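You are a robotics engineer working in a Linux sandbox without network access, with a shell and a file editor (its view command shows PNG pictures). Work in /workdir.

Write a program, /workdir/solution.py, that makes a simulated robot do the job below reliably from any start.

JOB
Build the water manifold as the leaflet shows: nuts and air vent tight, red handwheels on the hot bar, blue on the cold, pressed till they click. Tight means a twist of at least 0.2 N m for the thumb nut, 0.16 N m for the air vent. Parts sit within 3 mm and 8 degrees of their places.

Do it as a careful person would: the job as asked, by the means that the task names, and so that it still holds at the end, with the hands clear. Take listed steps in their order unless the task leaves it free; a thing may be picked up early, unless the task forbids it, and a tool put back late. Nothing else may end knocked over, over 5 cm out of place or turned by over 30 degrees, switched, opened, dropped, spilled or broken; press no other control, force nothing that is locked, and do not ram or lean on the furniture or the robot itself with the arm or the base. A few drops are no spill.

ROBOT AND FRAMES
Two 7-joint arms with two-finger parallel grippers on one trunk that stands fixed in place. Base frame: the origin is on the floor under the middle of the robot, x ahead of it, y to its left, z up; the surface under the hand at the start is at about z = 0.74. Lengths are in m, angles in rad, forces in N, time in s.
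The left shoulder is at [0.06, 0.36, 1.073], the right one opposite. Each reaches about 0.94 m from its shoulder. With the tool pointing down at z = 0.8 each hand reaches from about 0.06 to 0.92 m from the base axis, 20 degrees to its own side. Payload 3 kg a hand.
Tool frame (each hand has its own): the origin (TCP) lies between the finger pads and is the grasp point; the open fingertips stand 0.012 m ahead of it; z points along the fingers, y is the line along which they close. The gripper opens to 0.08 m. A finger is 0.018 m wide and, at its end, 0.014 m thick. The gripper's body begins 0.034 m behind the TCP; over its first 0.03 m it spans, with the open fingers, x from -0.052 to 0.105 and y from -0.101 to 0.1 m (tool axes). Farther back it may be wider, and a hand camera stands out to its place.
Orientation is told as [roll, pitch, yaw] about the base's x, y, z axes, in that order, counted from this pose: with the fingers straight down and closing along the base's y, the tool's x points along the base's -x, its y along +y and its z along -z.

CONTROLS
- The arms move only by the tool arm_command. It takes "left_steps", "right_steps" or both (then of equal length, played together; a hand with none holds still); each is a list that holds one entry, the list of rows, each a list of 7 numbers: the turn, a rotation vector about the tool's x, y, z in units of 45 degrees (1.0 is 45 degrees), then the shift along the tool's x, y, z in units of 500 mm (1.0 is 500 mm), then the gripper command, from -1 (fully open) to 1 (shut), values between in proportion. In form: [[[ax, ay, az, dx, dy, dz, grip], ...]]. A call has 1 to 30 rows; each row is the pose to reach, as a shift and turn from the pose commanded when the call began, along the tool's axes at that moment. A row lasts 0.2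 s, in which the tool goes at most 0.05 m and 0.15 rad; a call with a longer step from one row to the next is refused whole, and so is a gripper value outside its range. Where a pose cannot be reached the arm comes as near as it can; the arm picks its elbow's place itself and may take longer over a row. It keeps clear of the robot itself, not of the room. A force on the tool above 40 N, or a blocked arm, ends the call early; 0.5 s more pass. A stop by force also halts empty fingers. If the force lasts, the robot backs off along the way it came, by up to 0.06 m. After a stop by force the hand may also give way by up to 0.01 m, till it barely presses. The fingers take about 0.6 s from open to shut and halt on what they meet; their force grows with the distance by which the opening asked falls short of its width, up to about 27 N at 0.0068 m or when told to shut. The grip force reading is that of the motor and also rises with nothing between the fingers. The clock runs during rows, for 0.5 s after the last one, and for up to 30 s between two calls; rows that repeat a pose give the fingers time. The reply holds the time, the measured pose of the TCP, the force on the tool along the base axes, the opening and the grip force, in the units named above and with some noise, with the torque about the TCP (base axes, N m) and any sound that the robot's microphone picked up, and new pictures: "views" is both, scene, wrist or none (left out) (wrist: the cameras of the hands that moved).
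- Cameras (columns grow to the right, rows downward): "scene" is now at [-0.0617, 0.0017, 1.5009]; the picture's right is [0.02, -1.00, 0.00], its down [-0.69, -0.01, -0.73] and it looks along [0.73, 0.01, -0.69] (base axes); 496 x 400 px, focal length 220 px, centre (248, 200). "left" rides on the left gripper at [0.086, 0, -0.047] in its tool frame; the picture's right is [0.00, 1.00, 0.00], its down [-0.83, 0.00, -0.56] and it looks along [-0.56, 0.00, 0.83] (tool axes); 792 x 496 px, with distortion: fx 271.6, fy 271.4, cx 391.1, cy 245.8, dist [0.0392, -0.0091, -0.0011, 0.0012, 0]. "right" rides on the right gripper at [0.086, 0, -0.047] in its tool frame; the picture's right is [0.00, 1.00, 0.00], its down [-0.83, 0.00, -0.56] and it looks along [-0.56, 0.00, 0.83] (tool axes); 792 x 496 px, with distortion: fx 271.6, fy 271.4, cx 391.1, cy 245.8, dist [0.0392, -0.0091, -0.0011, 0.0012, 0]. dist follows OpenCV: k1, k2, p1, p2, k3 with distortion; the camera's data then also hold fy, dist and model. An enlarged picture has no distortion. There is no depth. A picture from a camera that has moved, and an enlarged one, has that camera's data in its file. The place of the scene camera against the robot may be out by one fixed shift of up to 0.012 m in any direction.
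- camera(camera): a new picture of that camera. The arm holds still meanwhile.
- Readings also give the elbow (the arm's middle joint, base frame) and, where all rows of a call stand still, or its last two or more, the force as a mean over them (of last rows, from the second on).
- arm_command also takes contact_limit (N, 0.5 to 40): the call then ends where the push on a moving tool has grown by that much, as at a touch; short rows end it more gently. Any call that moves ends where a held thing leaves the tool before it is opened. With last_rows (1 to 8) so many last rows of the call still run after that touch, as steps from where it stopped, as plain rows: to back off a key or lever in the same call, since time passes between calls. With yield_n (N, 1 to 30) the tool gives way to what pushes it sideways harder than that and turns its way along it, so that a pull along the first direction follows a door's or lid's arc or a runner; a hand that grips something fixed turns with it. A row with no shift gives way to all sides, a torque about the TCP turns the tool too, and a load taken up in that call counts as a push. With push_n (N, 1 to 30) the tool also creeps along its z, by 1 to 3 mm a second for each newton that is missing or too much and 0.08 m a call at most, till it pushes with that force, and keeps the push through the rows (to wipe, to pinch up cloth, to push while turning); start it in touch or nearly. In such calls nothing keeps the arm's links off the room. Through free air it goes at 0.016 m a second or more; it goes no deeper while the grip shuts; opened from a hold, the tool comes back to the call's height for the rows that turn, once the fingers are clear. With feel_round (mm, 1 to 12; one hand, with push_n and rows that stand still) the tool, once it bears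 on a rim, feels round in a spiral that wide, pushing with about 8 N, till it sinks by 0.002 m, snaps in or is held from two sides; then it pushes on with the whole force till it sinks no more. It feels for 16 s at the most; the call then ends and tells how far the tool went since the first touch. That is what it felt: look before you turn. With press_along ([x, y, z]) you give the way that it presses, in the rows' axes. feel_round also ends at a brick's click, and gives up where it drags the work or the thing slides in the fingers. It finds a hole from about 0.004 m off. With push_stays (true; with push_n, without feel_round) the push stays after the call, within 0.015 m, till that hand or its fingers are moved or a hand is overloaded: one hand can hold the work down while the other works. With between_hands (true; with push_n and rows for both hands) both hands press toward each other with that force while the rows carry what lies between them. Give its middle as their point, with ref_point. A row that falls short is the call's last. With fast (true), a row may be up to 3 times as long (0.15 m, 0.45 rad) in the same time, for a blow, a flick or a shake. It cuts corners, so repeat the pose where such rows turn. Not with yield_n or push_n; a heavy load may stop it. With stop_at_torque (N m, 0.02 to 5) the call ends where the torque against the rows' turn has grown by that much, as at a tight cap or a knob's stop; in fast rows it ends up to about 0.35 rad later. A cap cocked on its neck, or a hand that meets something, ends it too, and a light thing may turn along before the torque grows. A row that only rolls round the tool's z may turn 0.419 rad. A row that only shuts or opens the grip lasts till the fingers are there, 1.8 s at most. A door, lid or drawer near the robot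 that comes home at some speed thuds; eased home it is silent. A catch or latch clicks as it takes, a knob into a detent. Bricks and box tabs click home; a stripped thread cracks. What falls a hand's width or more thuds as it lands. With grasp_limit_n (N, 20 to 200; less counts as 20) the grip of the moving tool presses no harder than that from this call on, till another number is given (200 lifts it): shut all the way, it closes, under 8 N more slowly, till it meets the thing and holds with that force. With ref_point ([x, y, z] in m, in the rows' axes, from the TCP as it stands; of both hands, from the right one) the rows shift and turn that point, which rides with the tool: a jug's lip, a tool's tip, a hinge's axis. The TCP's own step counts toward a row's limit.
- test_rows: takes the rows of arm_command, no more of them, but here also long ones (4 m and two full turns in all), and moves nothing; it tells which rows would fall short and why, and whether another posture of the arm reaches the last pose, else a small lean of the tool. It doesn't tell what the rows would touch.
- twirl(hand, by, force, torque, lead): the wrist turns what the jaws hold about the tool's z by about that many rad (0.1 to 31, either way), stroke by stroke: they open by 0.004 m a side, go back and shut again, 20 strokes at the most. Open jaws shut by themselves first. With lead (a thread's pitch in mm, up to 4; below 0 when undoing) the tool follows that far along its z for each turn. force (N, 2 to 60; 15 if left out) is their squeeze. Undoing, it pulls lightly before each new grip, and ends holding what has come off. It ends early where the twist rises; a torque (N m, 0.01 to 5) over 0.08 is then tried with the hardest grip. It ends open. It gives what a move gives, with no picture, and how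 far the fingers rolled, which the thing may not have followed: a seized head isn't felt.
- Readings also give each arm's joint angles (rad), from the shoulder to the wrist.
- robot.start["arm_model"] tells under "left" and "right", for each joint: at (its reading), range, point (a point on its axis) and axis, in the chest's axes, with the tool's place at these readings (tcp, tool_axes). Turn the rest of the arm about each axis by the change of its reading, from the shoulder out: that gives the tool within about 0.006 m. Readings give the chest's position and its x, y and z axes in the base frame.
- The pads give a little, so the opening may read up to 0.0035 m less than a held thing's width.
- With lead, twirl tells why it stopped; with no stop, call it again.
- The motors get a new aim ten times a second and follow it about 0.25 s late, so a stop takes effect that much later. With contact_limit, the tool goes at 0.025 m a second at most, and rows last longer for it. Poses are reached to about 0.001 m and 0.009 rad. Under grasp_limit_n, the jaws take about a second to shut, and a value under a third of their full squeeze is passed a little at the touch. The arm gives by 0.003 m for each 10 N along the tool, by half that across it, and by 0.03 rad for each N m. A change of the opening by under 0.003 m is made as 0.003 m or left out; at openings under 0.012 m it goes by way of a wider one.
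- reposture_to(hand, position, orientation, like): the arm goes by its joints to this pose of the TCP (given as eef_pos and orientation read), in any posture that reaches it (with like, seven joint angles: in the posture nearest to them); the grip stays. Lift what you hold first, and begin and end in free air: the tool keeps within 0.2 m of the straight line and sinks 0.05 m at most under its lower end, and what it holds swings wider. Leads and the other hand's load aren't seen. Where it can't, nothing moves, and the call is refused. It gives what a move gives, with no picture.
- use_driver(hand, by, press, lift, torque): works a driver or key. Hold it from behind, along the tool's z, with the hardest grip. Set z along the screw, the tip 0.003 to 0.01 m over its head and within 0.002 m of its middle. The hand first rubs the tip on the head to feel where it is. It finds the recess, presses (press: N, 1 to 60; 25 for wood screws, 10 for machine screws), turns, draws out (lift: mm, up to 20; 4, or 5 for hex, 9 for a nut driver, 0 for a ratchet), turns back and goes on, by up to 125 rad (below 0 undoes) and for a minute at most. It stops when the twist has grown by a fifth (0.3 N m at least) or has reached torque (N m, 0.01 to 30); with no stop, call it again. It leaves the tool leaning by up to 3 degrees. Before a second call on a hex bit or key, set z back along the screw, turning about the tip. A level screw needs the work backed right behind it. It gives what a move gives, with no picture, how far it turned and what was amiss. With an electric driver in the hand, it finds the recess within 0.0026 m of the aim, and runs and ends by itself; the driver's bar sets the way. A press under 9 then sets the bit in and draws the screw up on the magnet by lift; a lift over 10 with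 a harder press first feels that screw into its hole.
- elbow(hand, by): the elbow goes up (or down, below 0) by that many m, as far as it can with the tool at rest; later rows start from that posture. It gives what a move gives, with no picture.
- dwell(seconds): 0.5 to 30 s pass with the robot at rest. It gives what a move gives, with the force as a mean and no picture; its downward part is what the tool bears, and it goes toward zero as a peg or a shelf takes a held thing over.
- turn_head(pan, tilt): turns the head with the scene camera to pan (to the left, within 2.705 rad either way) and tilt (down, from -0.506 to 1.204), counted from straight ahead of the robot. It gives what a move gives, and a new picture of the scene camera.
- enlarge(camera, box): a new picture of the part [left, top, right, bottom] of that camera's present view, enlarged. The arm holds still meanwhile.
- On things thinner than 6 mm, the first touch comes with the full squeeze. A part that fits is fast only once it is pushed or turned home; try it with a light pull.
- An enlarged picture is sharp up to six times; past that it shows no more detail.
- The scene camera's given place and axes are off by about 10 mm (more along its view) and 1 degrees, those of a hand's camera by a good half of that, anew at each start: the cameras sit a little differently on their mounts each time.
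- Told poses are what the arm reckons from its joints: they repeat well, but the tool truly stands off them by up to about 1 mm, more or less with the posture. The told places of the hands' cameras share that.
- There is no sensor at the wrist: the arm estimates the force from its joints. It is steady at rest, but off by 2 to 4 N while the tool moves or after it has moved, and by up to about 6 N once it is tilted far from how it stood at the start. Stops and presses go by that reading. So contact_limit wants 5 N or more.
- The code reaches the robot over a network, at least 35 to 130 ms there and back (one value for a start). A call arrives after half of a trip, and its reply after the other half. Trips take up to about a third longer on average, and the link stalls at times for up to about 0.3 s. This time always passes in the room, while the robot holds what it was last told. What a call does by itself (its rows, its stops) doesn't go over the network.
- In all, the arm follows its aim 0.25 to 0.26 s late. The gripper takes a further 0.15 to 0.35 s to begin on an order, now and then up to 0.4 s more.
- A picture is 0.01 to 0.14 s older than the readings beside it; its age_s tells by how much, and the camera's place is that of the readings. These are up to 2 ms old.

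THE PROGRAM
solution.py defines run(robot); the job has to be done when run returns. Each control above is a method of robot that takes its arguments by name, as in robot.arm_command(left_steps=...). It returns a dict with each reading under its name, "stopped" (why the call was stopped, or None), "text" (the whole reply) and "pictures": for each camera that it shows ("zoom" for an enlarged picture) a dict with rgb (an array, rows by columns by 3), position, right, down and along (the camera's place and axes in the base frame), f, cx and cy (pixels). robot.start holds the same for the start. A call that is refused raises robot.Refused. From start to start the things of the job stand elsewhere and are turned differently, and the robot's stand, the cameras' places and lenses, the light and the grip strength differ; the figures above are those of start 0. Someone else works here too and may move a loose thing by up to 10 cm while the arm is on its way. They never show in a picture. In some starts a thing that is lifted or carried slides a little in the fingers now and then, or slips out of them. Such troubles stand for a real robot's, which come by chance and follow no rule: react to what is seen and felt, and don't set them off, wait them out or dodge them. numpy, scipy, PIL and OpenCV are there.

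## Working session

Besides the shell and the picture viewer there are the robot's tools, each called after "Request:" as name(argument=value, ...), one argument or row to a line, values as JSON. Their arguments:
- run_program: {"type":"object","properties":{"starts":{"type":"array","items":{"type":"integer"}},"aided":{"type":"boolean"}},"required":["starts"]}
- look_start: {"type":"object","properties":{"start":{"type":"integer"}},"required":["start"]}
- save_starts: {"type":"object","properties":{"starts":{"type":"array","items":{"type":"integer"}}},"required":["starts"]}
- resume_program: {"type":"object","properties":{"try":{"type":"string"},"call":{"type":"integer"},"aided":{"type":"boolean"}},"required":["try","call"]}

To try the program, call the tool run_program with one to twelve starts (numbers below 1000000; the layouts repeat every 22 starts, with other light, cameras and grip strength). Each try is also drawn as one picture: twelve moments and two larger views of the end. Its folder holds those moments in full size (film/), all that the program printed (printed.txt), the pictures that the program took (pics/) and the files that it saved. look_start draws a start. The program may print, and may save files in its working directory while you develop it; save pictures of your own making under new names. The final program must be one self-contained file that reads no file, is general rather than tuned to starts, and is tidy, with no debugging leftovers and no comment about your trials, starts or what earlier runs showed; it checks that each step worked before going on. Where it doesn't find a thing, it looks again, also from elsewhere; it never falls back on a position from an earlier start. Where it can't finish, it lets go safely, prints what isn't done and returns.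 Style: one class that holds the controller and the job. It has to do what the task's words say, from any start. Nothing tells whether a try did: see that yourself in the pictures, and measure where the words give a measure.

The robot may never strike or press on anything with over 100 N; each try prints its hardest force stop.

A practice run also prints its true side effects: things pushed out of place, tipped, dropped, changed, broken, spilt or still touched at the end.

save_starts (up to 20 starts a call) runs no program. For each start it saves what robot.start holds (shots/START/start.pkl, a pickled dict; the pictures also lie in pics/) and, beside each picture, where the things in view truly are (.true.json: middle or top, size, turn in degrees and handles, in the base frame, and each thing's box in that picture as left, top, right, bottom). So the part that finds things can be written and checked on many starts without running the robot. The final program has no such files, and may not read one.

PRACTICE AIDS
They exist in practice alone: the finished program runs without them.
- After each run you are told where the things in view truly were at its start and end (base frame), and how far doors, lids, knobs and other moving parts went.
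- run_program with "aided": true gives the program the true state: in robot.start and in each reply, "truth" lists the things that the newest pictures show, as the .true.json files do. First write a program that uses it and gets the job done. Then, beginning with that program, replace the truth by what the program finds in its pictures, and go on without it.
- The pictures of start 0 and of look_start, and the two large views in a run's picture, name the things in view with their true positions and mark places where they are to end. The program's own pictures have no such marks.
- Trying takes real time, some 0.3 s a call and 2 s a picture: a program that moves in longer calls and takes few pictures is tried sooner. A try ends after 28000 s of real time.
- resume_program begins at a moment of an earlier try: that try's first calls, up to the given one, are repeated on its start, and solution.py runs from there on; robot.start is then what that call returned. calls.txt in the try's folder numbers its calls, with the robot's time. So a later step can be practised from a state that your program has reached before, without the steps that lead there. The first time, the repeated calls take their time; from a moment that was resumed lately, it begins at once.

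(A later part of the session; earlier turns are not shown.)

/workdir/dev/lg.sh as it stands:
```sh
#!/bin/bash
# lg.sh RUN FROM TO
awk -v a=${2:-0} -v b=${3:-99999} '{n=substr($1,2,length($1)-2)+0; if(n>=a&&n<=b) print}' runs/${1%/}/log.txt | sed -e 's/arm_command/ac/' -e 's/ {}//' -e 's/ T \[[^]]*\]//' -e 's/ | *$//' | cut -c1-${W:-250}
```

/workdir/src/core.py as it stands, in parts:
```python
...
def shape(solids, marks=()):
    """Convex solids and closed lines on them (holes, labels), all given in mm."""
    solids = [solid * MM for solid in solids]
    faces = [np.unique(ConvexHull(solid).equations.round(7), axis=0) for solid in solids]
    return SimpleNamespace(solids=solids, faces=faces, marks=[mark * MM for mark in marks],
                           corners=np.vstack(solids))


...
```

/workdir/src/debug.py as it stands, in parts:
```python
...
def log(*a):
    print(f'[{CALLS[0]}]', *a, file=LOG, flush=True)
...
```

Request:
run_program(
  starts=[112,113,114,115,116,117,118,119,120,121,122,123],
)

```text
start 112: the program ran to its end; ended at 1545 s after 646 calls; force stops 0; side effects: none; picture: runs/032_start112/film.png
truly, at the start (base frame, m): manifold mounting board middle [0.794, 0.047, 0.782], turned -89.0 degrees; hot manifold bar middle [0.769, 0.282, 0.763], turned 6.0 degrees; valve insert middle [0.804, 0.47, 0.763], turned -91.0 degrees; valve insert middle [0.803, 0.42, 0.763], turned -91.0 degrees; valve insert middle [0.803, 0.37, 0.763], turned -91.0 degrees; cold manifold bar middle [0.821, -0.182, 0.763], turned -2.0 degrees; valve insert middle [0.854, 0.47, 0.763], turned -91.0 degrees; valve insert middle [0.853, 0.42, 0.763], turned -91.0 degrees; valve insert middle [0.853, 0.37, 0.763], turned -91.0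 degrees; clamp bar middle [0.71, 0.465, 0.749], turned -2.0 degrees; clamp bar middle [0.632, 0.457, 0.749], turned 9.0 degrees; red handwheel middle [0.813, -0.264, 0.748], turned -98.0 degrees; red handwheel middle [0.759, -0.331, 0.748], turned -92.0 degrees; red handwheel middle [0.876, -0.265, 0.748], turned -101.0 degrees; blue handwheel middle [0.754, -0.249, 0.748], turned -75.0 degrees; blue handwheel middle [0.829, -0.328, 0.748], turned -78.0 degrees
truly, at the end (base frame, m): manifold mounting board middle [0.704, 0.048, 0.782], turned -90.0 degrees; hot manifold bar middle [0.745, 0.047, 0.787], turned -90.0 degrees; valve insert middle [0.755, 0.004, 0.817], turned -136.0 degrees; valve insert middle [0.754, 0.064, 0.817], turned -120.0 degrees; valve insert middle [0.755, 0.124, 0.817], turned -120.0 degrees; cold manifold bar middle [0.645, 0.048, 0.787], turned -90.0 degrees; valve insert middle [0.654, 0.004, 0.817], turned -135.0 degrees; valve insert middle [0.654, 0.064, 0.817], turned -135.0 degrees; valve insert middle [0.655, 0.125, 0.817], turned -120.0 degrees; clamp bar middle [0.705, -0.041, 0.797], turned -90.0 degrees; clamp bar middle [0.703, 0.169, 0.797], turned -90.0 degrees; red handwheel middle [0.754, 0.064, 0.836], turned -52.0 degrees; red handwheel middle [0.754, 0.124, 0.836], turned -62.0 degrees; red handwheel middle [0.755, 0.004, 0.836], turned -56.0 degrees; blue handwheel middle [0.654, 0.065, 0.836], turned -30.0 degrees; blue handwheel middle [0.654, 0.005, 0.836], turned -33.0 degrees
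The manifold is built.

start 113: the program ran to its end; ended at 1521 s after 683 calls; force stops 0; side effects: none; picture: runs/032_start113/film.png
truly, at the start (base frame, m): manifold mounting board middle [0.799, 0.05, 0.782], turned -80.0 degrees; hot manifold bar middle [0.791, 0.282, 0.763], turned 3.0 degrees; valve insert middle [0.815, 0.489, 0.763], turned -105.0 degrees; valve insert middle [0.803, 0.441, 0.763], turned -105.0 degrees; valve insert middle [0.79, 0.392, 0.763], turned -105.0 degrees; cold manifold bar middle [0.742, -0.182, 0.763], turned -1.0 degrees; valve insert middle [0.863, 0.477, 0.763], turned -105.0 degrees; valve insert middle [0.851, 0.428, 0.763], turned -105.0 degrees; valve insert middle [0.838, 0.38, 0.763], turned -105.0 degrees; clamp bar middle [0.708, 0.408, 0.749], turned -2.0 degrees; clamp bar middle [0.62, 0.459, 0.749], turned -10.0 degrees; red handwheel middle [0.848, -0.256, 0.748], turned -56.0 degrees; red handwheel middle [0.764, -0.32, 0.748], turned -122.0 degrees; red handwheel middle [0.91, -0.31, 0.748], turned -62.0 degrees; blue handwheel middle [0.775, -0.255, 0.748], turned -79.0 degrees; blue handwheel middle [0.853, -0.337, 0.748], turned -81.0 degrees
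truly, at the end (base frame, m): manifold mounting board middle [0.705, 0.043, 0.782], turned -88.0 degrees; hot manifold bar middle [0.746, 0.044, 0.787], turned -88.0 degrees; valve insert middle [0.757, 0.0, 0.817], turned -148.0 degrees; valve insert middle [0.754, 0.06, 0.817], turned -149.0 degrees; valve insert middle [0.753, 0.121, 0.817], turned -119.0 degrees; cold manifold bar middle [0.646, 0.041, 0.787], turned -88.0 degrees; valve insert middle [0.656, -0.003, 0.817], turned -149.0 degrees; valve insert middle [0.655, 0.057, 0.817], turned -134.0 degrees; valve insert middle [0.653, 0.118, 0.817], turned -118.0 degrees; clamp bar middle [0.707, -0.046, 0.797], turned -89.0 degrees; clamp bar middle [0.702, 0.164, 0.797], turned -89.0 degrees; red handwheel middle [0.755, 0.061, 0.836], turned -9.0 degrees; red handwheel middle [0.753, 0.121, 0.836], turned -89.0 degrees; red handwheel middle [0.756, 0.001, 0.836], turned -15.0 degrees; blue handwheel middle [0.655, 0.057, 0.836], turned -32.0 degrees; blue handwheel middle [0.657, -0.003, 0.836], turned -35.0 degrees
Trouble: the right hand was stopped on its way (stopped in row 9 (right hand): the held thing left the tool; the commanded pose is now the measured one).
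The manifold is built.

start 114: the program ran to its end; ended at 1495 s after 649 calls; force stops 0; side effects: none; picture: runs/032_start114/film.png
truly, at the start (base frame, m): manifold mounting board middle [0.739, 0.052, 0.782], turned -90.0 degrees; hot manifold bar middle [0.79, 0.282, 0.763], turned -2.0 degrees; valve insert middle [0.822, 0.523, 0.763], turned -113.0 degrees; valve insert middle [0.803, 0.477, 0.763], turned -113.0 degrees; valve insert middle [0.783, 0.431, 0.763], turned -113.0 degrees; cold manifold bar middle [0.822, -0.176, 0.763], turned 4.0 degrees; valve insert middle [0.868, 0.504, 0.763], turned -113.0 degrees; valve insert middle [0.849, 0.458, 0.763], turned -113.0 degrees; valve insert middle [0.829, 0.412, 0.763], turned -113.0 degrees; clamp bar middle [0.711, 0.402, 0.749], turned 8.0 degrees; clamp bar middle [0.593, 0.421, 0.749], turned 2.0 degrees; red handwheel middle [0.938, -0.255, 0.748], turned -104.0 degrees; red handwheel middle [0.673, -0.291, 0.748], turned -98.0 degrees; red handwheel middle [0.899, -0.404, 0.748], turned -98.0 degrees; blue handwheel middle [0.776, -0.25, 0.748], turned -104.0 degrees; blue handwheel middle [0.85, -0.342, 0.748], turned -123.0 degrees
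truly, at the end (base frame, m): manifold mounting board middle [0.704, 0.052, 0.782], turned -90.0 degrees; hot manifold bar middle [0.744, 0.052, 0.787], turned -90.0 degrees; valve insert middle [0.655, 0.129, 0.817], turned -135.0 degrees; valve insert middle [0.754, 0.068, 0.817], turned -135.0 degrees; valve insert middle [0.754, 0.128, 0.817], turned -135.0 degrees; cold manifold bar middle [0.645, 0.052, 0.787], turned -90.0 degrees; valve insert middle [0.654, 0.009, 0.817], turned -150.0 degrees; valve insert middle [0.655, 0.069, 0.817], turned -150.0 degrees; valve insert middle [0.754, 0.009, 0.817], turned -149.0 degrees; clamp bar middle [0.704, -0.036, 0.797], turned -90.0 degrees; clamp bar middle [0.703, 0.173, 0.797], turned -90.0 degrees; red handwheel middle [0.754, 0.008, 0.836], turned -73.0 degrees; red handwheel middle [0.753, 0.128, 0.836], turned -67.0 degrees; red handwheel middle [0.754, 0.068, 0.836], turned -52.0 degrees; blue handwheel middle [0.654, 0.069, 0.836], turned -58.0 degrees; blue handwheel middle [0.654, 0.009, 0.836], turned -78.0 degrees
The manifold is built.

start 115: the program ran to its end; ended at 1455 s after 646 calls; force stops 0; side effects: none; picture: runs/032_start115/film.png
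truly, at the start (base frame, m): manifold mounting board middle [0.72, 0.061, 0.782], turned -87.0 degrees; hot manifold bar middle [0.772, 0.297, 0.763], turned 2.0 degrees; valve insert middle [0.84, 0.5, 0.763], turned -117.0 degrees; valve insert middle [0.817, 0.455, 0.763], turned -117.0 degrees; valve insert middle [0.794, 0.411, 0.763], turned -117.0 degrees; cold manifold bar middle [0.73, -0.167, 0.763], turned -4.0 degrees; valve insert middle [0.884, 0.477, 0.763], turned -117.0 degrees; valve insert middle [0.861, 0.432, 0.763], turned -117.0 degrees; valve insert middle [0.838, 0.388, 0.763], turned -117.0 degrees; clamp bar middle [0.711, 0.422, 0.749], turned 4.0 degrees; clamp bar middle [0.65, 0.443, 0.749], turned -1.0 degrees; red handwheel middle [0.918, -0.276, 0.748], turned -62.0 degrees; red handwheel middle [0.718, -0.311, 0.748], turned -66.0 degrees; red handwheel middle [0.908, -0.343, 0.748], turned -109.0 degrees; blue handwheel middle [0.787, -0.24, 0.748], turned -91.0 degrees; blue handwheel middle [0.845, -0.312, 0.748], turned -83.0 degrees
truly, at the end (base frame, m): manifold mounting board middle [0.703, 0.06, 0.782], turned -89.0 degrees; hot manifold bar middle [0.744, 0.06, 0.787], turned -89.0 degrees; valve insert middle [0.653, 0.135, 0.817], turned -149.0 degrees; valve insert middle [0.752, 0.077, 0.817], turned -133.0 degrees; valve insert middle [0.752, 0.137, 0.817], turned -134.0 degrees; cold manifold bar middle [0.644, 0.058, 0.787], turned -89.0 degrees; valve insert middle [0.655, 0.015, 0.817], turned -164.0 degrees; valve insert middle [0.654, 0.074, 0.817], turned -149.0 degrees; valve insert middle [0.754, 0.017, 0.817], turned -150.0 degrees; clamp bar middle [0.705, -0.029, 0.797], turned -89.0 degrees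; clamp bar middle [0.701, 0.18, 0.797], turned -89.0 degrees; red handwheel middle [0.754, 0.017, 0.836], turned -32.0 degrees; red handwheel middle [0.752, 0.137, 0.836], turned -35.0 degrees; red handwheel middle [0.753, 0.077, 0.836], turned -63.0 degrees; blue handwheel middle [0.653, 0.075, 0.836], turned -44.0 degrees; blue handwheel middle [0.655, 0.015, 0.836], turned -37.0 degrees
The manifold is built.

start 116: the program ran to its end; ended at 1544 s after 669 calls; force stops 1, the hardest at 40 N; side effects: none; picture: runs/032_start116/film.png
truly, at the start (base frame, m): manifold mounting board middle [0.757, 0.048, 0.782], turned -95.0 degrees; hot manifold bar middle [0.735, 0.296, 0.763], turned 3.0 degrees; valve insert middle [0.826, 0.485, 0.763], turned -79.0 degrees; valve insert middle [0.835, 0.436, 0.763], turned -79.0 degrees; valve insert middle [0.845, 0.387, 0.763], turned -79.0 degrees; cold manifold bar middle [0.729, -0.19, 0.763], turned -1.0 degrees; valve insert middle [0.875, 0.494, 0.763], turned -79.0 degrees; valve insert middle [0.884, 0.445, 0.763], turned -79.0 degrees; valve insert middle [0.894, 0.396, 0.763], turned -79.0 degrees; clamp bar middle [0.755, 0.472, 0.749], turned -11.0 degrees; clamp bar middle [0.621, 0.426, 0.749], turned -3.0 degrees; red handwheel middle [0.832, -0.258, 0.748], turned -98.0 degrees; red handwheel middle [0.772, -0.315, 0.748], turned -77.0 degrees; red handwheel middle [0.828, -0.403, 0.748], turned -75.0 degrees; blue handwheel middle [0.766, -0.262, 0.748], turned -92.0 degrees; blue handwheel middle [0.92, -0.295, 0.748], turned -107.0 degrees
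truly, at the end (base frame, m): manifold mounting board middle [0.703, 0.052, 0.782], turned -90.0 degrees; hot manifold bar middle [0.744, 0.053, 0.787], turned -90.0 degrees; valve insert middle [0.754, 0.129, 0.817], turned -120.0 degrees; valve insert middle [0.754, 0.069, 0.817], turned -120.0 degrees; valve insert middle [0.754, 0.009, 0.817], turned -107.0 degrees; cold manifold bar middle [0.644, 0.052, 0.787], turned -90.0 degrees; valve insert middle [0.653, 0.128, 0.817], turned -135.0 degrees; valve insert middle [0.653, 0.068, 0.817], turned -119.0 degrees; valve insert middle [0.654, 0.009, 0.817], turned -120.0 degrees; clamp bar middle [0.703, -0.035, 0.797], turned -91.0 degrees; clamp bar middle [0.703, 0.173, 0.797], turned -90.0 degrees; red handwheel middle [0.754, 0.009, 0.836], turned -53.0 degrees; red handwheel middle [0.754, 0.129, 0.836], turned -32.0 degrees; red handwheel middle [0.754, 0.069, 0.836], turned -30.0 degrees; blue handwheel middle [0.654, 0.069, 0.836], turned -47.0 degrees; blue handwheel middle [0.654, 0.009, 0.836], turned -76.0 degrees
Trouble: the left hand was stopped on its way (stopped in row 4 (left hand): the held thing left the tool; the commanded pose is now the measured one).
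The manifold is built.

start 117: the program ran to its end; ended at 1543 s after 664 calls; force stops 0; side effects: none; picture: runs/032_start117/film.png
truly, at the start (base frame, m): manifold mounting board middle [0.793, 0.041, 0.782], turned -91.0 degrees; hot manifold bar middle [0.827, 0.28, 0.763], turned -4.0 degrees; valve insert middle [0.78, 0.467, 0.763], turned -73.0 degrees; valve insert middle [0.794, 0.419, 0.763], turned -73.0 degrees; valve insert middle [0.808, 0.372, 0.763], turned -73.0 degrees; cold manifold bar middle [0.739, -0.181, 0.763], turned 2.0 degrees; valve insert middle [0.842, 0.434, 0.763], turned -73.0 degrees; valve insert middle [0.856, 0.386, 0.763], turned -73.0 degrees; clamp bar middle [0.72, 0.42, 0.749], turned 0.0 degrees; clamp bar middle [0.65, 0.459, 0.749], turned 7.0 degrees; red handwheel middle [0.884, -0.286, 0.748], turned -98.0 degrees; red handwheel middle [0.734, -0.308, 0.748], turned -93.0 degrees; red handwheel middle [0.818, -0.395, 0.748], turned -75.0 degrees; blue handwheel middle [0.81, -0.261, 0.748], turned -84.0 degrees; blue handwheel middle [0.886, -0.344, 0.748], turned -96.0 degrees; blue handwheel middle [0.798, -0.337, 0.748], turned -120.0 degrees
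truly, at the end (base frame, m): manifold mounting board middle [0.703, 0.04, 0.782], turned -90.0 degrees; hot manifold bar middle [0.744, 0.04, 0.787], turned -90.0 degrees; valve insert middle [0.754, 0.116, 0.817], turned -120.0 degrees; valve insert middle [0.754, 0.056, 0.817], turned -120.0 degrees; valve insert middle [0.754, -0.004, 0.817], turned -105.0 degrees; cold manifold bar middle [0.644, 0.041, 0.787], turned -90.0 degrees; valve insert middle [0.654, 0.117, 0.817], turned -120.0 degrees; valve insert middle [0.654, 0.057, 0.817], turned -135.0 degrees; valve insert middle [0.654, -0.003, 0.817], turned -105.0 degrees; clamp bar middle [0.703, -0.049, 0.797], turned -90.0 degrees; clamp bar middle [0.702, 0.162, 0.797], turned -90.0 degrees; red handwheel middle [0.754, -0.003, 0.836], turned -68.0 degrees; red handwheel middle [0.753, 0.117, 0.836], turned -63.0 degrees; red handwheel middle [0.753, 0.057, 0.836], turned -29.0 degrees; blue handwheel middle [0.653, 0.057, 0.836], turned -40.0 degrees; blue handwheel middle [0.653, -0.003, 0.836], turned -50.0 degrees
Trouble: the nut is not where it was.
The manifold is built.

start 118: the program ran to its end; ended at 1616 s after 688 calls; force stops 0; side effects: none; picture: runs/032_start118/film.png
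truly, at the start (base frame, m): manifold mounting board middle [0.77, 0.06, 0.782], turned -93.0 degrees; hot manifold bar middle [0.778, 0.302, 0.763], turned -1.0 degrees; valve insert middle [0.802, 0.486, 0.763], turned -78.0 degrees; valve insert middle [0.812, 0.438, 0.763], turned -78.0 degrees; valve insert middle [0.823, 0.389, 0.763], turned -78.0 degrees; cold manifold bar middle [0.811, -0.181, 0.763], turned -1.0 degrees; valve insert middle [0.851, 0.497, 0.763], turned -78.0 degrees; valve insert middle [0.861, 0.448, 0.763], turned -78.0 degrees; valve insert middle [0.872, 0.399, 0.763], turned -78.0 degrees; clamp bar middle [0.71, 0.431, 0.749], turned -4.0 degrees; clamp bar middle [0.607, 0.436, 0.749], turned -11.0 degrees; red handwheel middle [0.88, -0.247, 0.748], turned -64.0 degrees; red handwheel middle [0.758, -0.32, 0.748], turned -81.0 degrees; red handwheel middle [0.818, -0.412, 0.748], turned -98.0 degrees; blue handwheel middle [0.758, -0.249, 0.748], turned -68.0 degrees; blue handwheel middle [0.911, -0.338, 0.748], turned -103.0 degrees
truly, at the end (base frame, m): manifold mounting board middle [0.703, 0.063, 0.782], turned -90.0 degrees; hot manifold bar middle [0.743, 0.062, 0.787], turned -90.0 degrees; valve insert middle [0.753, 0.139, 0.817], turned -120.0 degrees; valve insert middle [0.753, 0.078, 0.817], turned -120.0 degrees; valve insert middle [0.753, 0.019, 0.817], turned -104.0 degrees; cold manifold bar middle [0.644, 0.063, 0.787], turned -90.0 degrees; valve insert middle [0.654, 0.139, 0.817], turned -122.0 degrees; valve insert middle [0.653, 0.079, 0.817], turned -135.0 degrees; valve insert middle [0.654, 0.019, 0.817], turned -120.0 degrees; clamp bar middle [0.703, -0.027, 0.797], turned -90.0 degrees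; clamp bar middle [0.703, 0.184, 0.797], turned -90.0 degrees; red handwheel middle [0.753, 0.019, 0.836], turned -18.0 degrees; red handwheel middle [0.753, 0.139, 0.836], turned -36.0 degrees; red handwheel middle [0.753, 0.079, 0.836], turned -53.0 degrees; blue handwheel middle [0.653, 0.079, 0.836], turned -22.0 degrees; blue handwheel middle [0.653, 0.019, 0.836], turned -58.0 degrees
Trouble: the right hand was stopped on its way (stopped in row 2 (right hand): the held thing left the tool; the commanded pose is now the measured one).
Trouble: the right hand was stopped on its way (stopped in row 4 (right hand): the held thing left the tool; the commanded pose is now the measured one).
The manifold is built.

start 119: the program ran to its end; ended at 1531 s after 676 calls; force stops 0; side effects: none; picture: runs/032_start119/film.png
truly, at the start (base frame, m): manifold mounting board middle [0.76, 0.047, 0.782], turned -99.0 degrees; hot manifold bar middle [0.758, 0.285, 0.763], turned 3.0 degrees; valve insert middle [0.812, 0.515, 0.763], turned -87.0 degrees; valve insert middle [0.815, 0.465, 0.763], turned -87.0 degrees; valve insert middle [0.817, 0.415, 0.763], turned -87.0 degrees; cold manifold bar middle [0.752, -0.184, 0.763], turned 2.0 degrees; valve insert middle [0.862, 0.518, 0.763], turned -87.0 degrees; valve insert middle [0.865, 0.468, 0.763], turned -87.0 degrees; valve insert middle [0.867, 0.418, 0.763], turned -87.0 degrees; clamp bar middle [0.718, 0.43, 0.749], turned -9.0 degrees; clamp bar middle [0.608, 0.451, 0.749], turned -12.0 degrees; red handwheel middle [0.819, -0.258, 0.748], turned -108.0 degrees; red handwheel middle [0.743, -0.326, 0.748], turned -91.0 degrees; red handwheel middle [0.911, -0.412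, 0.748], turned -61.0 degrees; blue handwheel middle [0.743, -0.252, 0.748], turned -89.0 degrees; blue handwheel middle [0.897, -0.318, 0.748], turned -86.0 degrees
truly, at the end (base frame, m): manifold mounting board middle [0.702, 0.054, 0.782], turned -90.0 degrees; hot manifold bar middle [0.743, 0.053, 0.787], turned -90.0 degrees; valve insert middle [0.752, 0.01, 0.817], turned -136.0 degrees; valve insert middle [0.752, 0.07, 0.817], turned -122.0 degrees; valve insert middle [0.753, 0.13, 0.817], turned -121.0 degrees; cold manifold bar middle [0.643, 0.054, 0.787], turned -90.0 degrees; valve insert middle [0.652, 0.01, 0.817], turned -137.0 degrees; valve insert middle [0.653, 0.071, 0.817], turned -136.0 degrees; valve insert middle [0.653, 0.131, 0.817], turned -121.0 degrees; clamp bar middle [0.701, -0.034, 0.797], turned -91.0 degrees; clamp bar middle [0.703, 0.176, 0.797], turned -90.0 degrees; red handwheel middle [0.752, 0.07, 0.836], turned -64.0 degrees; red handwheel middle [0.752, 0.13, 0.836], turned -62.0 degrees; red handwheel middle [0.752, 0.01, 0.836], turned -17.0 degrees; blue handwheel middle [0.653, 0.131, 0.836], turned -44.0 degrees; blue handwheel middle [0.652, 0.011, 0.836], turned -42.0 degrees
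Trouble: the vent is not where it was.
The manifold is built.

start 120: the program ran to its end; ended at 1532 s after 666 calls; force stops 0; side effects: none; picture: runs/032_start120/film.png
truly, at the start (base frame, m): manifold mounting board middle [0.709, 0.054, 0.782], turned -81.0 degrees; hot manifold bar middle [0.759, 0.288, 0.763], turned 2.0 degrees; valve insert middle [0.805, 0.466, 0.763], turned -74.0 degrees; valve insert middle [0.819, 0.418, 0.763], turned -74.0 degrees; valve insert middle [0.833, 0.37, 0.763], turned -74.0 degrees; cold manifold bar middle [0.788, -0.185, 0.763], turned -2.0 degrees; valve insert middle [0.853, 0.48, 0.763], turned -74.0 degrees; valve insert middle [0.867, 0.432, 0.763], turned -74.0 degrees; valve insert middle [0.881, 0.384, 0.763], turned -74.0 degrees; clamp bar middle [0.709, 0.434, 0.749], turned 1.0 degrees; clamp bar middle [0.634, 0.451, 0.749], turned 6.0 degrees; red handwheel middle [0.892, -0.279, 0.748], turned -80.0 degrees; red handwheel middle [0.78, -0.314, 0.748], turned -89.0 degrees; red handwheel middle [0.935, -0.377, 0.748], turned -73.0 degrees; blue handwheel middle [0.698, -0.254, 0.748], turned -83.0 degrees; blue handwheel middle [0.841, -0.252, 0.748], turned -92.0 degrees
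truly, at the end (base frame, m): manifold mounting board middle [0.695, 0.05, 0.782], turned -85.0 degrees; hot manifold bar middle [0.736, 0.054, 0.787], turned -85.0 degrees; valve insert middle [0.739, 0.131, 0.817], turned -115.0 degrees; valve insert middle [0.745, 0.071, 0.817], turned -130.0 degrees; valve insert middle [0.75, 0.012, 0.817], turned -100.0 degrees; cold manifold bar middle [0.637, 0.045, 0.787], turned -85.0 degrees; valve insert middle [0.639, 0.122, 0.817], turned -130.0 degrees; valve insert middle [0.645, 0.062, 0.817], turned -130.0 degrees; valve insert middle [0.65, 0.003, 0.817], turned -99.0 degrees; clamp bar middle [0.704, -0.037, 0.797], turned -85.0 degrees; clamp bar middle [0.684, 0.172, 0.797], turned -85.0 degrees; red handwheel middle [0.744, 0.071, 0.836], turned -29.0 degrees; red handwheel middle [0.739, 0.131, 0.836], turned -54.0 degrees; red handwheel middle [0.75, 0.012, 0.836], turned -22.0 degrees; blue handwheel middle [0.639, 0.122, 0.836], turned -47.0 degrees; blue handwheel middle [0.65, 0.002, 0.836], turned -41.0 degrees
The manifold is built.

start 121: the program ran to its end; ended at 1713 s after 728 calls; force stops 1, the hardest at 40 N; side effects: none; picture: runs/032_start121/film.png
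truly, at the start (base frame, m): manifold mounting board middle [0.771, 0.051, 0.782], turned -77.0 degrees; hot manifold bar middle [0.751, 0.286, 0.763], turned 0.0 degrees; valve insert middle [0.851, 0.485, 0.763], turned -120.0 degrees; valve insert middle [0.826, 0.441, 0.763], turned -120.0 degrees; cold manifold bar middle [0.753, -0.182, 0.763], turned -1.0 degrees; valve insert middle [0.894, 0.46, 0.763], turned -120.0 degrees; valve insert middle [0.87, 0.416, 0.763], turned -120.0 degrees; clamp bar middle [0.718, 0.407, 0.749], turned 3.0 degrees; clamp bar middle [0.62, 0.41, 0.749], turned -10.0 degrees; red handwheel middle [0.934, -0.254, 0.748], turned -125.0 degrees; red handwheel middle [0.822, -0.27, 0.748], turned -87.0 degrees; red handwheel middle [0.866, -0.415, 0.748], turned -128.0 degrees; blue handwheel middle [0.765, -0.265, 0.748], turned -103.0 degrees; blue handwheel middle [0.874, -0.349, 0.748], turned -116.0 degrees; blue handwheel middle [0.775, -0.337, 0.748], turned -115.0 degrees; thumb nut middle [0.682, -0.249, 0.747], turned -60.0 degrees
truly, at the end (base frame, m): manifold mounting board middle [0.704, 0.042, 0.782], turned -88.0 degrees; hot manifold bar middle [0.744, 0.042, 0.787], turned -88.0 degrees; valve insert middle [0.653, 0.117, 0.817], turned -148.0 degrees; valve insert middle [0.754, 0.059, 0.817], turned -163.0 degrees; valve insert middle [0.751, 0.119, 0.817], turned -133.0 degrees; cold manifold bar middle [0.645, 0.04, 0.787], turned -88.0 degrees; valve insert middle [0.655, -0.003, 0.817], turned -162.0 degrees; valve insert middle [0.654, 0.057, 0.817], turned -148.0 degrees; valve insert middle [0.755, -0.001, 0.817], turned -148.0 degrees; clamp bar middle [0.707, -0.047, 0.797], turned -88.0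 degrees; clamp bar middle [0.7, 0.162, 0.797], turned -88.0 degrees; red handwheel middle [0.755, -0.001, 0.836], turned -94.0 degrees; red handwheel middle [0.752, 0.119, 0.836], turned -55.0 degrees; red handwheel middle [0.753, 0.059, 0.836], turned -81.0 degrees; blue handwheel middle [0.652, 0.117, 0.836], turned -71.0 degrees; blue handwheel middle [0.656, -0.003, 0.836], turned -69.0 degrees
Trouble: the hot bar is not where it was.
Trouble: the right hand was stopped on its way (stopped in row 1 (right hand): the held thing left the tool; the commanded pose is now the measured one).
The manifold is built.

start 122: the program ran to its end; ended at 1863 s after 812 calls; force stops 0; side effects: none; picture: runs/032_start122/film.png
truly, at the start (base frame, m): manifold mounting board middle [0.762, 0.042, 0.782], turned -91.0 degrees; hot manifold bar middle [0.819, 0.276, 0.763], turned -8.0 degrees; valve insert middle [0.783, 0.505, 0.763], turned -91.0 degrees; valve insert middle [0.782, 0.455, 0.763], turned -91.0 degrees; valve insert middle [0.781, 0.405, 0.763], turned -91.0 degrees; cold manifold bar middle [0.802, -0.174, 0.763], turned 2.0 degrees; valve insert middle [0.833, 0.504, 0.763], turned -91.0 degrees; valve insert middle [0.832, 0.454, 0.763], turned -91.0 degrees; valve insert middle [0.831, 0.404, 0.763], turned -91.0 degrees; clamp bar middle [0.72, 0.425, 0.749], turned -5.0 degrees; clamp bar middle [0.593, 0.414, 0.749], turned 4.0 degrees; red handwheel middle [0.922, -0.255, 0.748], turned -126.0 degrees; red handwheel middle [0.832, -0.254, 0.748], turned -122.0 degrees; red handwheel middle [0.889, -0.324, 0.748], turned -61.0 degrees; blue handwheel middle [0.763, -0.284, 0.748], turned -110.0 degrees; blue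 handwheel middle [0.945, -0.313, 0.748], turned -85.0 degrees
truly, at the end (base frame, m): manifold mounting board middle [0.704, 0.043, 0.782], turned -89.0 degrees; hot manifold bar middle [0.745, 0.044, 0.787], turned -89.0 degrees; valve insert middle [0.755, 0.001, 0.817], turned -137.0 degrees; valve insert middle [0.755, 0.06, 0.817], turned -120.0 degrees; valve insert middle [0.753, 0.121, 0.817], turned -120.0 degrees; cold manifold bar middle [0.645, 0.042, 0.787], turned -89.0 degrees; valve insert middle [0.655, -0.002, 0.817], turned -136.0 degrees; valve insert middle [0.654, 0.059, 0.817], turned 51.0 degrees; valve insert middle [0.654, 0.119, 0.817], turned -121.0 degrees; clamp bar middle [0.705, -0.046, 0.797], turned -89.0 degrees; clamp bar middle [0.703, 0.164, 0.797], turned -90.0 degrees; red handwheel middle [0.755, 0.001, 0.836], turned -79.0 degrees; red handwheel middle [0.753, 0.121, 0.836], turned -90.0 degrees; red handwheel middle [0.754, 0.061, 0.836], turned -15.0 degrees; blue handwheel middle [0.654, 0.059, 0.836], turned -64.0 degrees; blue handwheel middle [0.655, -0.001, 0.836], turned -54.0 degrees
Trouble: the right hand was stopped on its way (stopped in row 4 (right hand): the held thing left the tool; the commanded pose is now the measured one).
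Trouble: the cold bar is not where it was.
Trouble: the left hand was stopped on its way (stopped in row 14 (left hand): the held thing left the tool; the commanded pose is now the measured one).
The manifold is built.

start 123: the program ran to its end; ended at 1630 s after 667 calls; force stops 0; side effects: none; picture: runs/032_start123/film.png
truly, at the start (base frame, m): manifold mounting board middle [0.718, 0.053, 0.782], turned -93.0 degrees; hot manifold bar middle [0.734, 0.283, 0.763], turned 3.0 degrees; valve insert middle [0.783, 0.478, 0.763], turned -79.0 degrees; valve insert middle [0.793, 0.429, 0.763], turned -79.0 degrees; valve insert middle [0.803, 0.38, 0.763], turned -79.0 degrees; cold manifold bar middle [0.758, -0.191, 0.763], turned -1.0 degrees; valve insert middle [0.832, 0.488, 0.763], turned -79.0 degrees; valve insert middle [0.842, 0.439, 0.763], turned -79.0 degrees; valve insert middle [0.852, 0.39, 0.763], turned -79.0 degrees; clamp bar middle [0.711, 0.41, 0.749], turned 6.0 degrees; clamp bar middle [0.624, 0.451, 0.749], turned 2.0 degrees; red handwheel middle [0.894, -0.261, 0.748], turned -111.0 degrees; red handwheel middle [0.831, -0.26, 0.748], turned -107.0 degrees; red handwheel middle [0.929, -0.382, 0.748], turned -58.0 degrees; blue handwheel middle [0.772, -0.259, 0.748], turned -67.0 degrees; blue handwheel middle [0.736, -0.325, 0.748], turned -99.0 degrees
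truly, at the end (base frame, m): manifold mounting board middle [0.703, 0.054, 0.782], turned -90.0 degrees; hot manifold bar middle [0.744, 0.054, 0.787], turned -90.0 degrees; valve insert middle [0.754, 0.13, 0.817], turned -120.0 degrees; valve insert middle [0.754, 0.07, 0.817], turned -121.0 degrees; valve insert middle [0.753, 0.009, 0.817], turned -106.0 degrees; cold manifold bar middle [0.643, 0.056, 0.787], turned -90.0 degrees; valve insert middle [0.654, 0.132, 0.817], turned -123.0 degrees; valve insert middle [0.653, 0.072, 0.817], turned -136.0 degrees; valve insert middle [0.653, 0.012, 0.817], turned -120.0 degrees; clamp bar middle [0.702, -0.033, 0.797], turned -91.0 degrees; clamp bar middle [0.703, 0.175, 0.797], turned -90.0 degrees; red handwheel middle [0.753, 0.07, 0.836], turned -67.0 degrees; red handwheel middle [0.754, 0.13, 0.836], turned -77.0 degrees; red handwheel middle [0.753, 0.01, 0.836], turned -13.0 degrees; blue handwheel middle [0.653, 0.072, 0.836], turned -22.0 degrees; blue handwheel middle [0.653, 0.132, 0.836], turned -53.0 degrees
The manifold is built.
```

```bash
cd /workdir && cp -r src dev/src_v3d && cat > dev/ends.py <<'E'
"""ends.py RUNPREFIX: sheet of the last film frames, cropped round the board"""
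import sys, glob, cv2, numpy as np
ims=[]
for d in sorted(glob.glob(f'runs/{sys.argv[1]}_*')):
    im=cv2.imread(sorted(glob.glob(d+'/film/*.png'))[-1]); h,w=im.shape[:2]
    im=cv2.resize(im[int(.17*h):int(.6*h),int(.22*w):int(.82*w)],(420,243),interpolation=cv2.INTER_CUBIC)
    cv2.putText(im,d.split('start')[1],(4,18),0,.6,(0,0,255),2); ims.append(im)
ims+= [ims[0]*0]*(-len(ims)%3)
cv2.imwrite('v/a.png',np.vstack([np.hstack(ims[i:i+3]) for i in range(0,len(ims),3)]))
E
python3 dev/ends.py 032; for s in 116 121; do echo == $s; grep -nE "stopped|force" runs/032_start$s/log.txt | grep -vE "contact_limit|twirl" | cut -c1-260; done
```

```text
== 116
409:[352] arm_command left {} pos [0.7539 0.0705 0.8339] w 0.0118 g 0.1 F [-0.3, -0.5, -0.6] T [0.18, -0.17, 0.06] | stops so far: 1, the hardest at 40 N stopped in row 5 (left hand): the force on the tool passed its limit at 40 N (the readings are from after 
426:[365] arm_command left {} pos [0.8458 0.3873 0.7888] w 0.007 g 32.3 F [-1.4, -0.4, -0.9] T [0.14, -0.22, -0.14] | stops so far: 1, the hardest at 40 N stopped in row 4 (left hand): the held thing left the tool; the commanded pose is now the measured one
427:[365] TROUBLE the left hand was stopped on its way (stopped in row 4 (left hand): the held thing left the tool; the commanded pose is now the measured one)
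== 121
227:[199] arm_command right {} pos [ 0.6834 -0.302   0.7738] w 0.0 g 28.5 F [-2.0, -1.5, -3.2] T [0.07, -0.28, -0.13] | stopped in row 1 (right hand): the held thing left the tool; the commanded pose is now the measured one
228:[199] TROUBLE the right hand was stopped on its way (stopped in row 1 (right hand): the held thing left the tool; the commanded pose is now the measured one)
436:[369] arm_command left {} pos [0.7505 0.1186 0.8337] w 0.0118 g 0.1 F [-0.1, 0.1, 0.6] T [0.08, -0.14, -0.18] | stops so far: 1, the hardest at 40 N stopped in row 5 (left hand): the force on the tool passed its limit at 40 N (the readings are from after t
```

View /workdir/v/a.png

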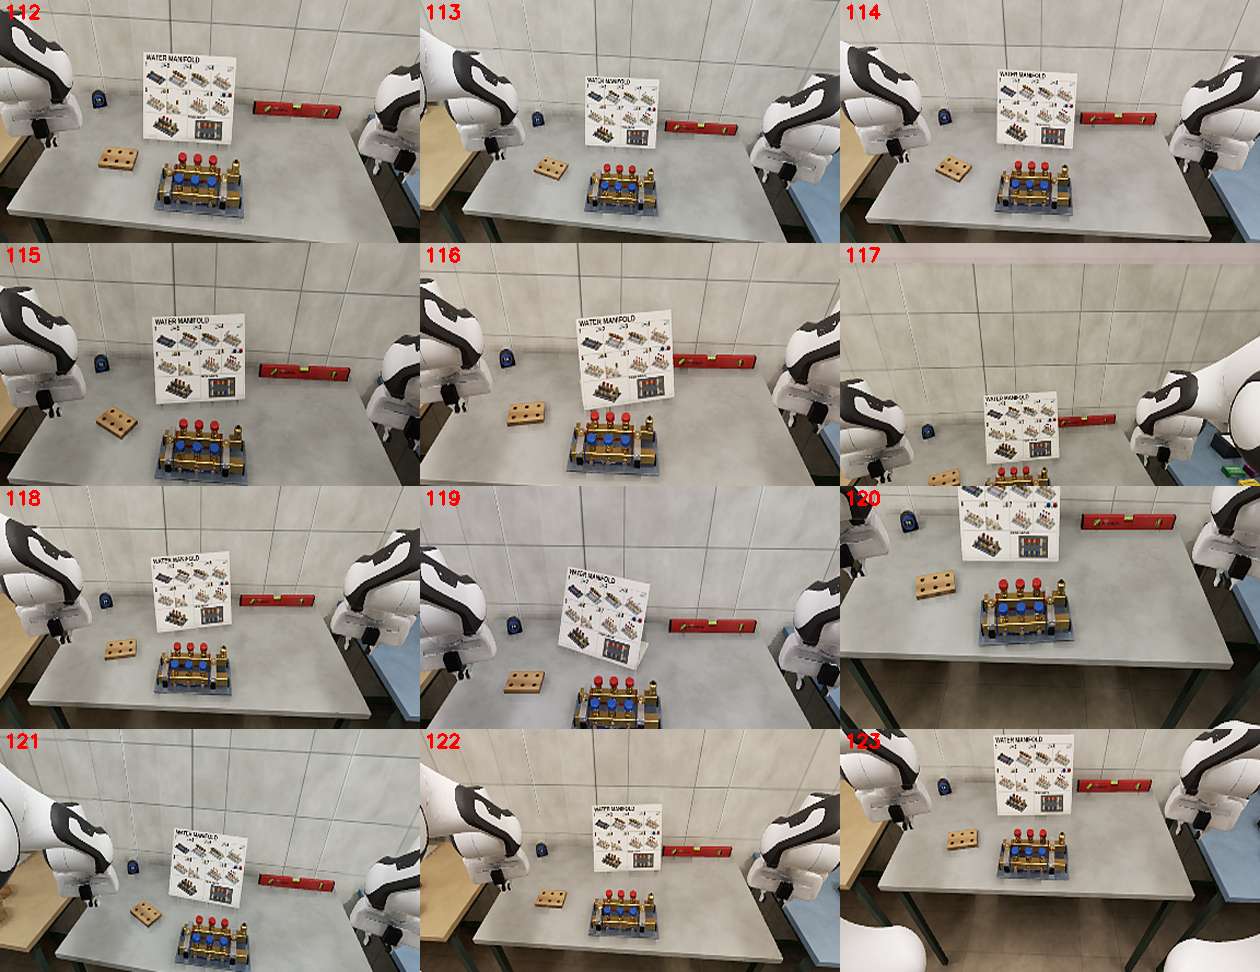

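```bash
cd /workdir && W=210 dev/lg.sh 032_start116 340 356; echo; W=210 dev/lg.sh 032_start121 357 373; python3 - <<'E'
import cv2,glob,numpy as np
f=sorted(glob.glob('runs/032_start119/film/*.png')); cv2.imwrite('v/a.png',np.hstack([cv2.imread(f[0]),cv2.imread(f[-1])]))
E
```

```text
[340] ac left {'contact_limit': 6} pos [0.7547 0.07   0.8418] w 0.0118 g 0.0 F [0.1, -0.8, -0.4] | stopped in row 11 (left hand): the force on the tool changed by as much as was asked; the commanded pose now li
[340] > lower 8.1
[341] ac left pos [0.7542 0.07   0.8418] w 0.0118 g 0.0 F [-1.3, -0.3, 3.1]
[342] ac left pos [0.7542 0.0698 0.8417] w 0.0118 g 0.5 F [-1.2, -1.5, 6.0]
[343] ac left pos [0.7543 0.0699 0.8417] w 0.0118 g 0.1 F [-2.6, -0.9, 9.5]
[344] ac left pos [0.7539 0.0703 0.8394] w 0.0118 g 0.0 F [-0.3, 0.2, 11.1]
[345] ac left pos [0.7541 0.07   0.8389] w 0.0118 g 0.1 F [-2.8, 0.0, 14.9]
[346] ac left pos [0.7544 0.0701 0.8366] w 0.0118 g 0.4 F [-1.4, 0.6, 15.0]
[347] ac left pos [0.7545 0.0701 0.8346] w 0.0118 g 0.2 F [-2.4, -0.4, 14.7]
[348] ac left pos [0.7542 0.07   0.8336] w 0.0118 g 0.2 F [-0.6, -0.7, 16.7]
[349] ac left pos [0.7542 0.07   0.8336] w 0.0118 g 1.0 F [-2.7, 0.7, 20.3]
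[350] ac left pos [0.7542 0.07   0.8336] w 0.0118 g 0.3 F [-4.1, 2.5, 25.1]
[351] ac left pos [0.7542 0.07   0.8336] w 0.0118 g 0.0 F [-5.9, 2.9, 28.8]
[352] ac left pos [0.7539 0.0705 0.8339] w 0.0118 g 0.1 F [-0.3, -0.5, -0.6] | stops so far: 1, the hardest at 40 N stopped in row 5 (left hand): the force on the tool passed its limit at 40 N (the readings are
[353] ac left pos [0.7542 0.0702 0.8999] w 0.0118 g 0.1 F [0.7, -0.8, -1.4] | stops so far: 1, the hardest at 40 N
[353] > press insert -0.1 False
[353] ===== right hot insert
[354] ac left pos [0.6893 0.3701 1.0331] w 0.0799 g 0.0 F [-0.1, -0.4, -0.7] | stops so far: 1, the hardest at 40 N
[355]   spotted [('holder', 0.86, 0.441), ('red wheel', 0.828, -0.404), ('red wheel', 0.773, -0.316), ('red wheel', 0.832, -0.259), ('blue wheel', 0.749, -0.394), ('blue wheel', 0.92, -0.296), ('blue wheel', 0.
[355] > plan right hot insert left grip 0 [0.8445 0.3877 0.7427] (0.0, 0.42) (0.0, 0.21) cost 0.2 LAST
[356] ac left pos [0.6778 0.0289 0.9129] w 0.0799 g 0.2 F [-0.7, 0.2, -1.0] | stops so far: 1, the hardest at 40 N

[357] ac left {'contact_limit': 6} pos [0.7504 0.1187 0.8422] w 0.0118 g 0.1 F [1.0, 0.7, 0.2] | stopped in row 7 (left hand): the force on the tool changed by as much as was asked; the commanded pose now lies 
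[357] > lower 8.5
[358] ac left pos [0.751  0.1178 0.8422] w 0.0118 g 0.1 F [-0.1, 1.4, 2.9]
[359] ac left pos [0.7508 0.1182 0.8421] w 0.0118 g 0.1 F [1.1, 0.1, 6.7]
[360] ac left pos [0.751  0.1179 0.8418] w 0.0118 g 0.0 F [-1.2, 0.7, 11.2]
[361] ac left pos [0.7514 0.1179 0.8398] w 0.0118 g 0.2 F [-1.5, 0.6, 12.2]
[362] ac left pos [0.7513 0.1179 0.8393] w 0.0118 g 0.2 F [-1.4, 0.7, 16.4]
[363] ac left pos [0.7506 0.118  0.837 ] w 0.0118 g 0.2 F [-0.9, 0.8, 16.6]
[364] ac left pos [0.7507 0.1182 0.835 ] w 0.0118 g 0.0 F [0.8, -0.4, 16.8]
[365] ac left pos [0.7509 0.1182 0.8336] w 0.0118 g 0.0 F [-0.5, 1.3, 18.2]
[366] ac left pos [0.7508 0.1182 0.8336] w 0.0118 g 0.1 F [0.9, 0.5, 22.4]
[367] ac left pos [0.7508 0.1182 0.8336] w 0.0118 g 0.2 F [-3.6, 3.1, 26.3]
[368] ac left pos [0.7508 0.1183 0.8335] w 0.0118 g 0.1 F [-5.0, 2.8, 31.5]
[369] ac left pos [0.7505 0.1186 0.8337] w 0.0118 g 0.1 F [-0.1, 0.1, 0.6] | stops so far: 1, the hardest at 40 N stopped in row 5 (left hand): the force on the tool passed its limit at 40 N (the readings are f
[370] ac left pos [0.75   0.1184 0.9003] w 0.0118 g 0.0 F [0.3, 0.4, -0.8] | stops so far: 1, the hardest at 40 N
[370] > press insert -0.2 False
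[370] ===== middle hot insert
[371] ac left pos [0.6892 0.3699 1.0331] w 0.08 g 0.0 F [0.8, -0.1, -1.8] | stops so far: 1, the hardest at 40 N
[372]   spotted [('holder', 0.847, 0.428), ('red wheel', 0.866, -0.415), ('red wheel', 0.933, -0.254), ('red wheel', 0.822, -0.27), ('blue wheel', 0.873, -0.349), ('blue wheel', 0.775, -0.337), ('blue wheel', 0
[372] > plan middle hot insert left grip 0 [0.8247 0.4396 0.742 ] (0.0, 0.42) (0.0, 0.18) cost 0.2 LAST
[373] ac left pos [0.6774 0.0778 0.9119] w 0.08 g 0.0 F [-1.0, 0.4, -0.1] | stops so far: 1, the hardest at 40 N
```

View /workdir/v/a.png

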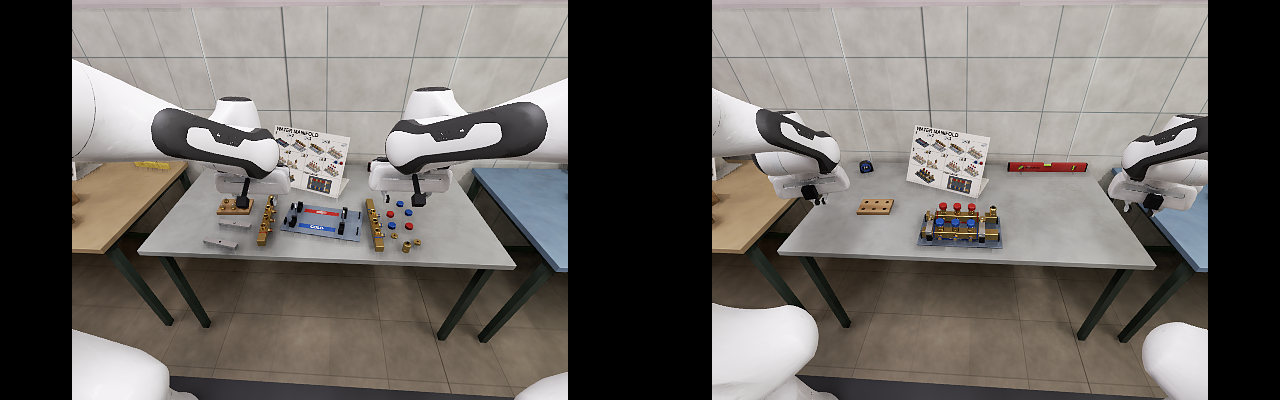

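```bash
cd /workdir && grep -h "passed its limit" runs/032_start116/log.txt | cut -c100-600; python3 - <<'E'
import re,glob
rows=[]
for f in sorted(glob.glob('runs/032_*/log.txt')):
    L=open(f).read().splitlines()
    for i,l in enumerate(L):
        if '> press insert' in l:
            def g(s):
                p=re.search(r'pos \[([^\]]*)\]',s).group(1).split(); F=re.search(r'F \[([^\]]*)\]',s).group(1).split(',')
                return [float(x) for x in p],[float(x) for x in F]
            (p0,F0),(p1,F1)=g(L[i-3]),g(L[i-2])
            rows.append((F0[2],F0[0],F0[1],[round(1e3*(b-a),1) for a,b in zip(p0,p1)],F1[2],'STOP' if 'passed its' in L[i-2] else ''))
for r in sorted(rows)[::4]+[r for r in rows if r[-1]]: print(r)
E
grep -n "^35[0-3]" runs/032_start116/calls.txt | cut -c1-420; sed -n '/^def row(/,/^$/p;/^def row_count/,/^$/p;/^def path/,/^$/p' src/arm.py
```

```text
0.17, 0.06] | stops so far: 1, the hardest at 40 N stopped in row 5 (left hand): the force on the tool passed its limit at 40 N (the readings are from after the stop); the commanded pose is now the measured one
(27.1, 1.6, -2.6, [-2.1, 2.1, 0.1], 3.7, '')
(27.4, -1.2, 2.8, [-3.3, 0.9, 0.2], 2.6, '')
(27.7, -1.0, -2.4, [-2.3, 2.5, 0.2], 3.4, '')
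(28.1, -7.5, 3.0, [-0.4, 0.6, 0.3], 2.9, '')
(28.3, -5.5, -2.0, [-1.0, 1.3, -0.1], 5.4, '')
(28.5, -1.0, 0.6, [-2.8, 0.9, 0.3], 2.2, '')
(28.7, 0.4, 0.0, [-2.0, 1.0, 0.2], 6.5, '')
(28.9, -7.5, 0.5, [-0.5, 0.2, 0.3], 1.7, '')
(29.0, -2.1, 1.1, [-2.4, 2.0, 0.4], 3.9, '')
(29.4, -10.9, 3.0, [0.0, 0.0, 0.0], 2.9, '')
(29.6, -5.6, -1.9, [-0.6, 0.6, 0.2], 5.6, '')
(29.7, 1.7, -0.4, [-3.3, 1.7, 0.4], 1.8, '')
(30.0, -6.0, 3.8, [-0.9, 0.2, 0.2], 2.8, '')
(30.2, -3.3, -2.0, [-0.4, 1.6, -0.1], 6.9, '')
(30.5, -7.1, 5.3, [-1.4, 0.8, -0.1], 3.2, '')
(30.9, -3.7, 3.2, [-2.3, 2.1, 0.1], 4.4, '')
(31.2, -6.1, -0.8, [-1.7, 2.1, 0.1], 1.6, '')
(32.2, -3.0, 3.6, [-1.4, 0.7, 0.3], 8.1, '')
(28.8, -5.9, 2.9, [-0.3, 0.5, 0.3], -0.6, 'STOP')
(31.5, -5.0, 2.8, [-0.3, 0.3, 0.2], 0.6, 'STOP')
350:350 1056.6 s arm_command
351:351 1057.6 s arm_command
352:352 1059.2 s arm_command
353:353 1060.9 s arm_command
def path(hand, start, end, count):
    """Poses from start to end that roll the wrist the way round that it can go."""
    (lean, facing), (end_lean, end_facing) = attitude(hand, start), attitude(hand, end)
    return [frame(start[:3, 3] + share * (end[:3, 3] - start[:3, 3]),
                  turn(lean + share * (end_lean - lean)) @ tool_axes(facing + share * (end_facing - facing)))
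            for share in np.arange(1, count + 1) / count]

def row_count(hand, start, end, step):
    (lean, facing), (end_lean, end_facing) = attitude(hand, start), attitude(hand, end)
    swing = np.hypot(np.linalg.norm(end_lean - lean), end_facing - facing)
    return int(np.ceil(max(np.linalg.norm(end[:3, 3] - start[:3, 3]) / step, swing / 0.12, 1)))

def row(start, pose, opening):
    step = inverse(start) @ pose
    spin = Rotation.from_matrix(step[:3, :3]).as_rotvec()
    return [float(value) for value in (*spin / (np.pi / 4), *step[:3, 3] / 0.5, 1 - 2 * opening / FULL_OPENING)]
```

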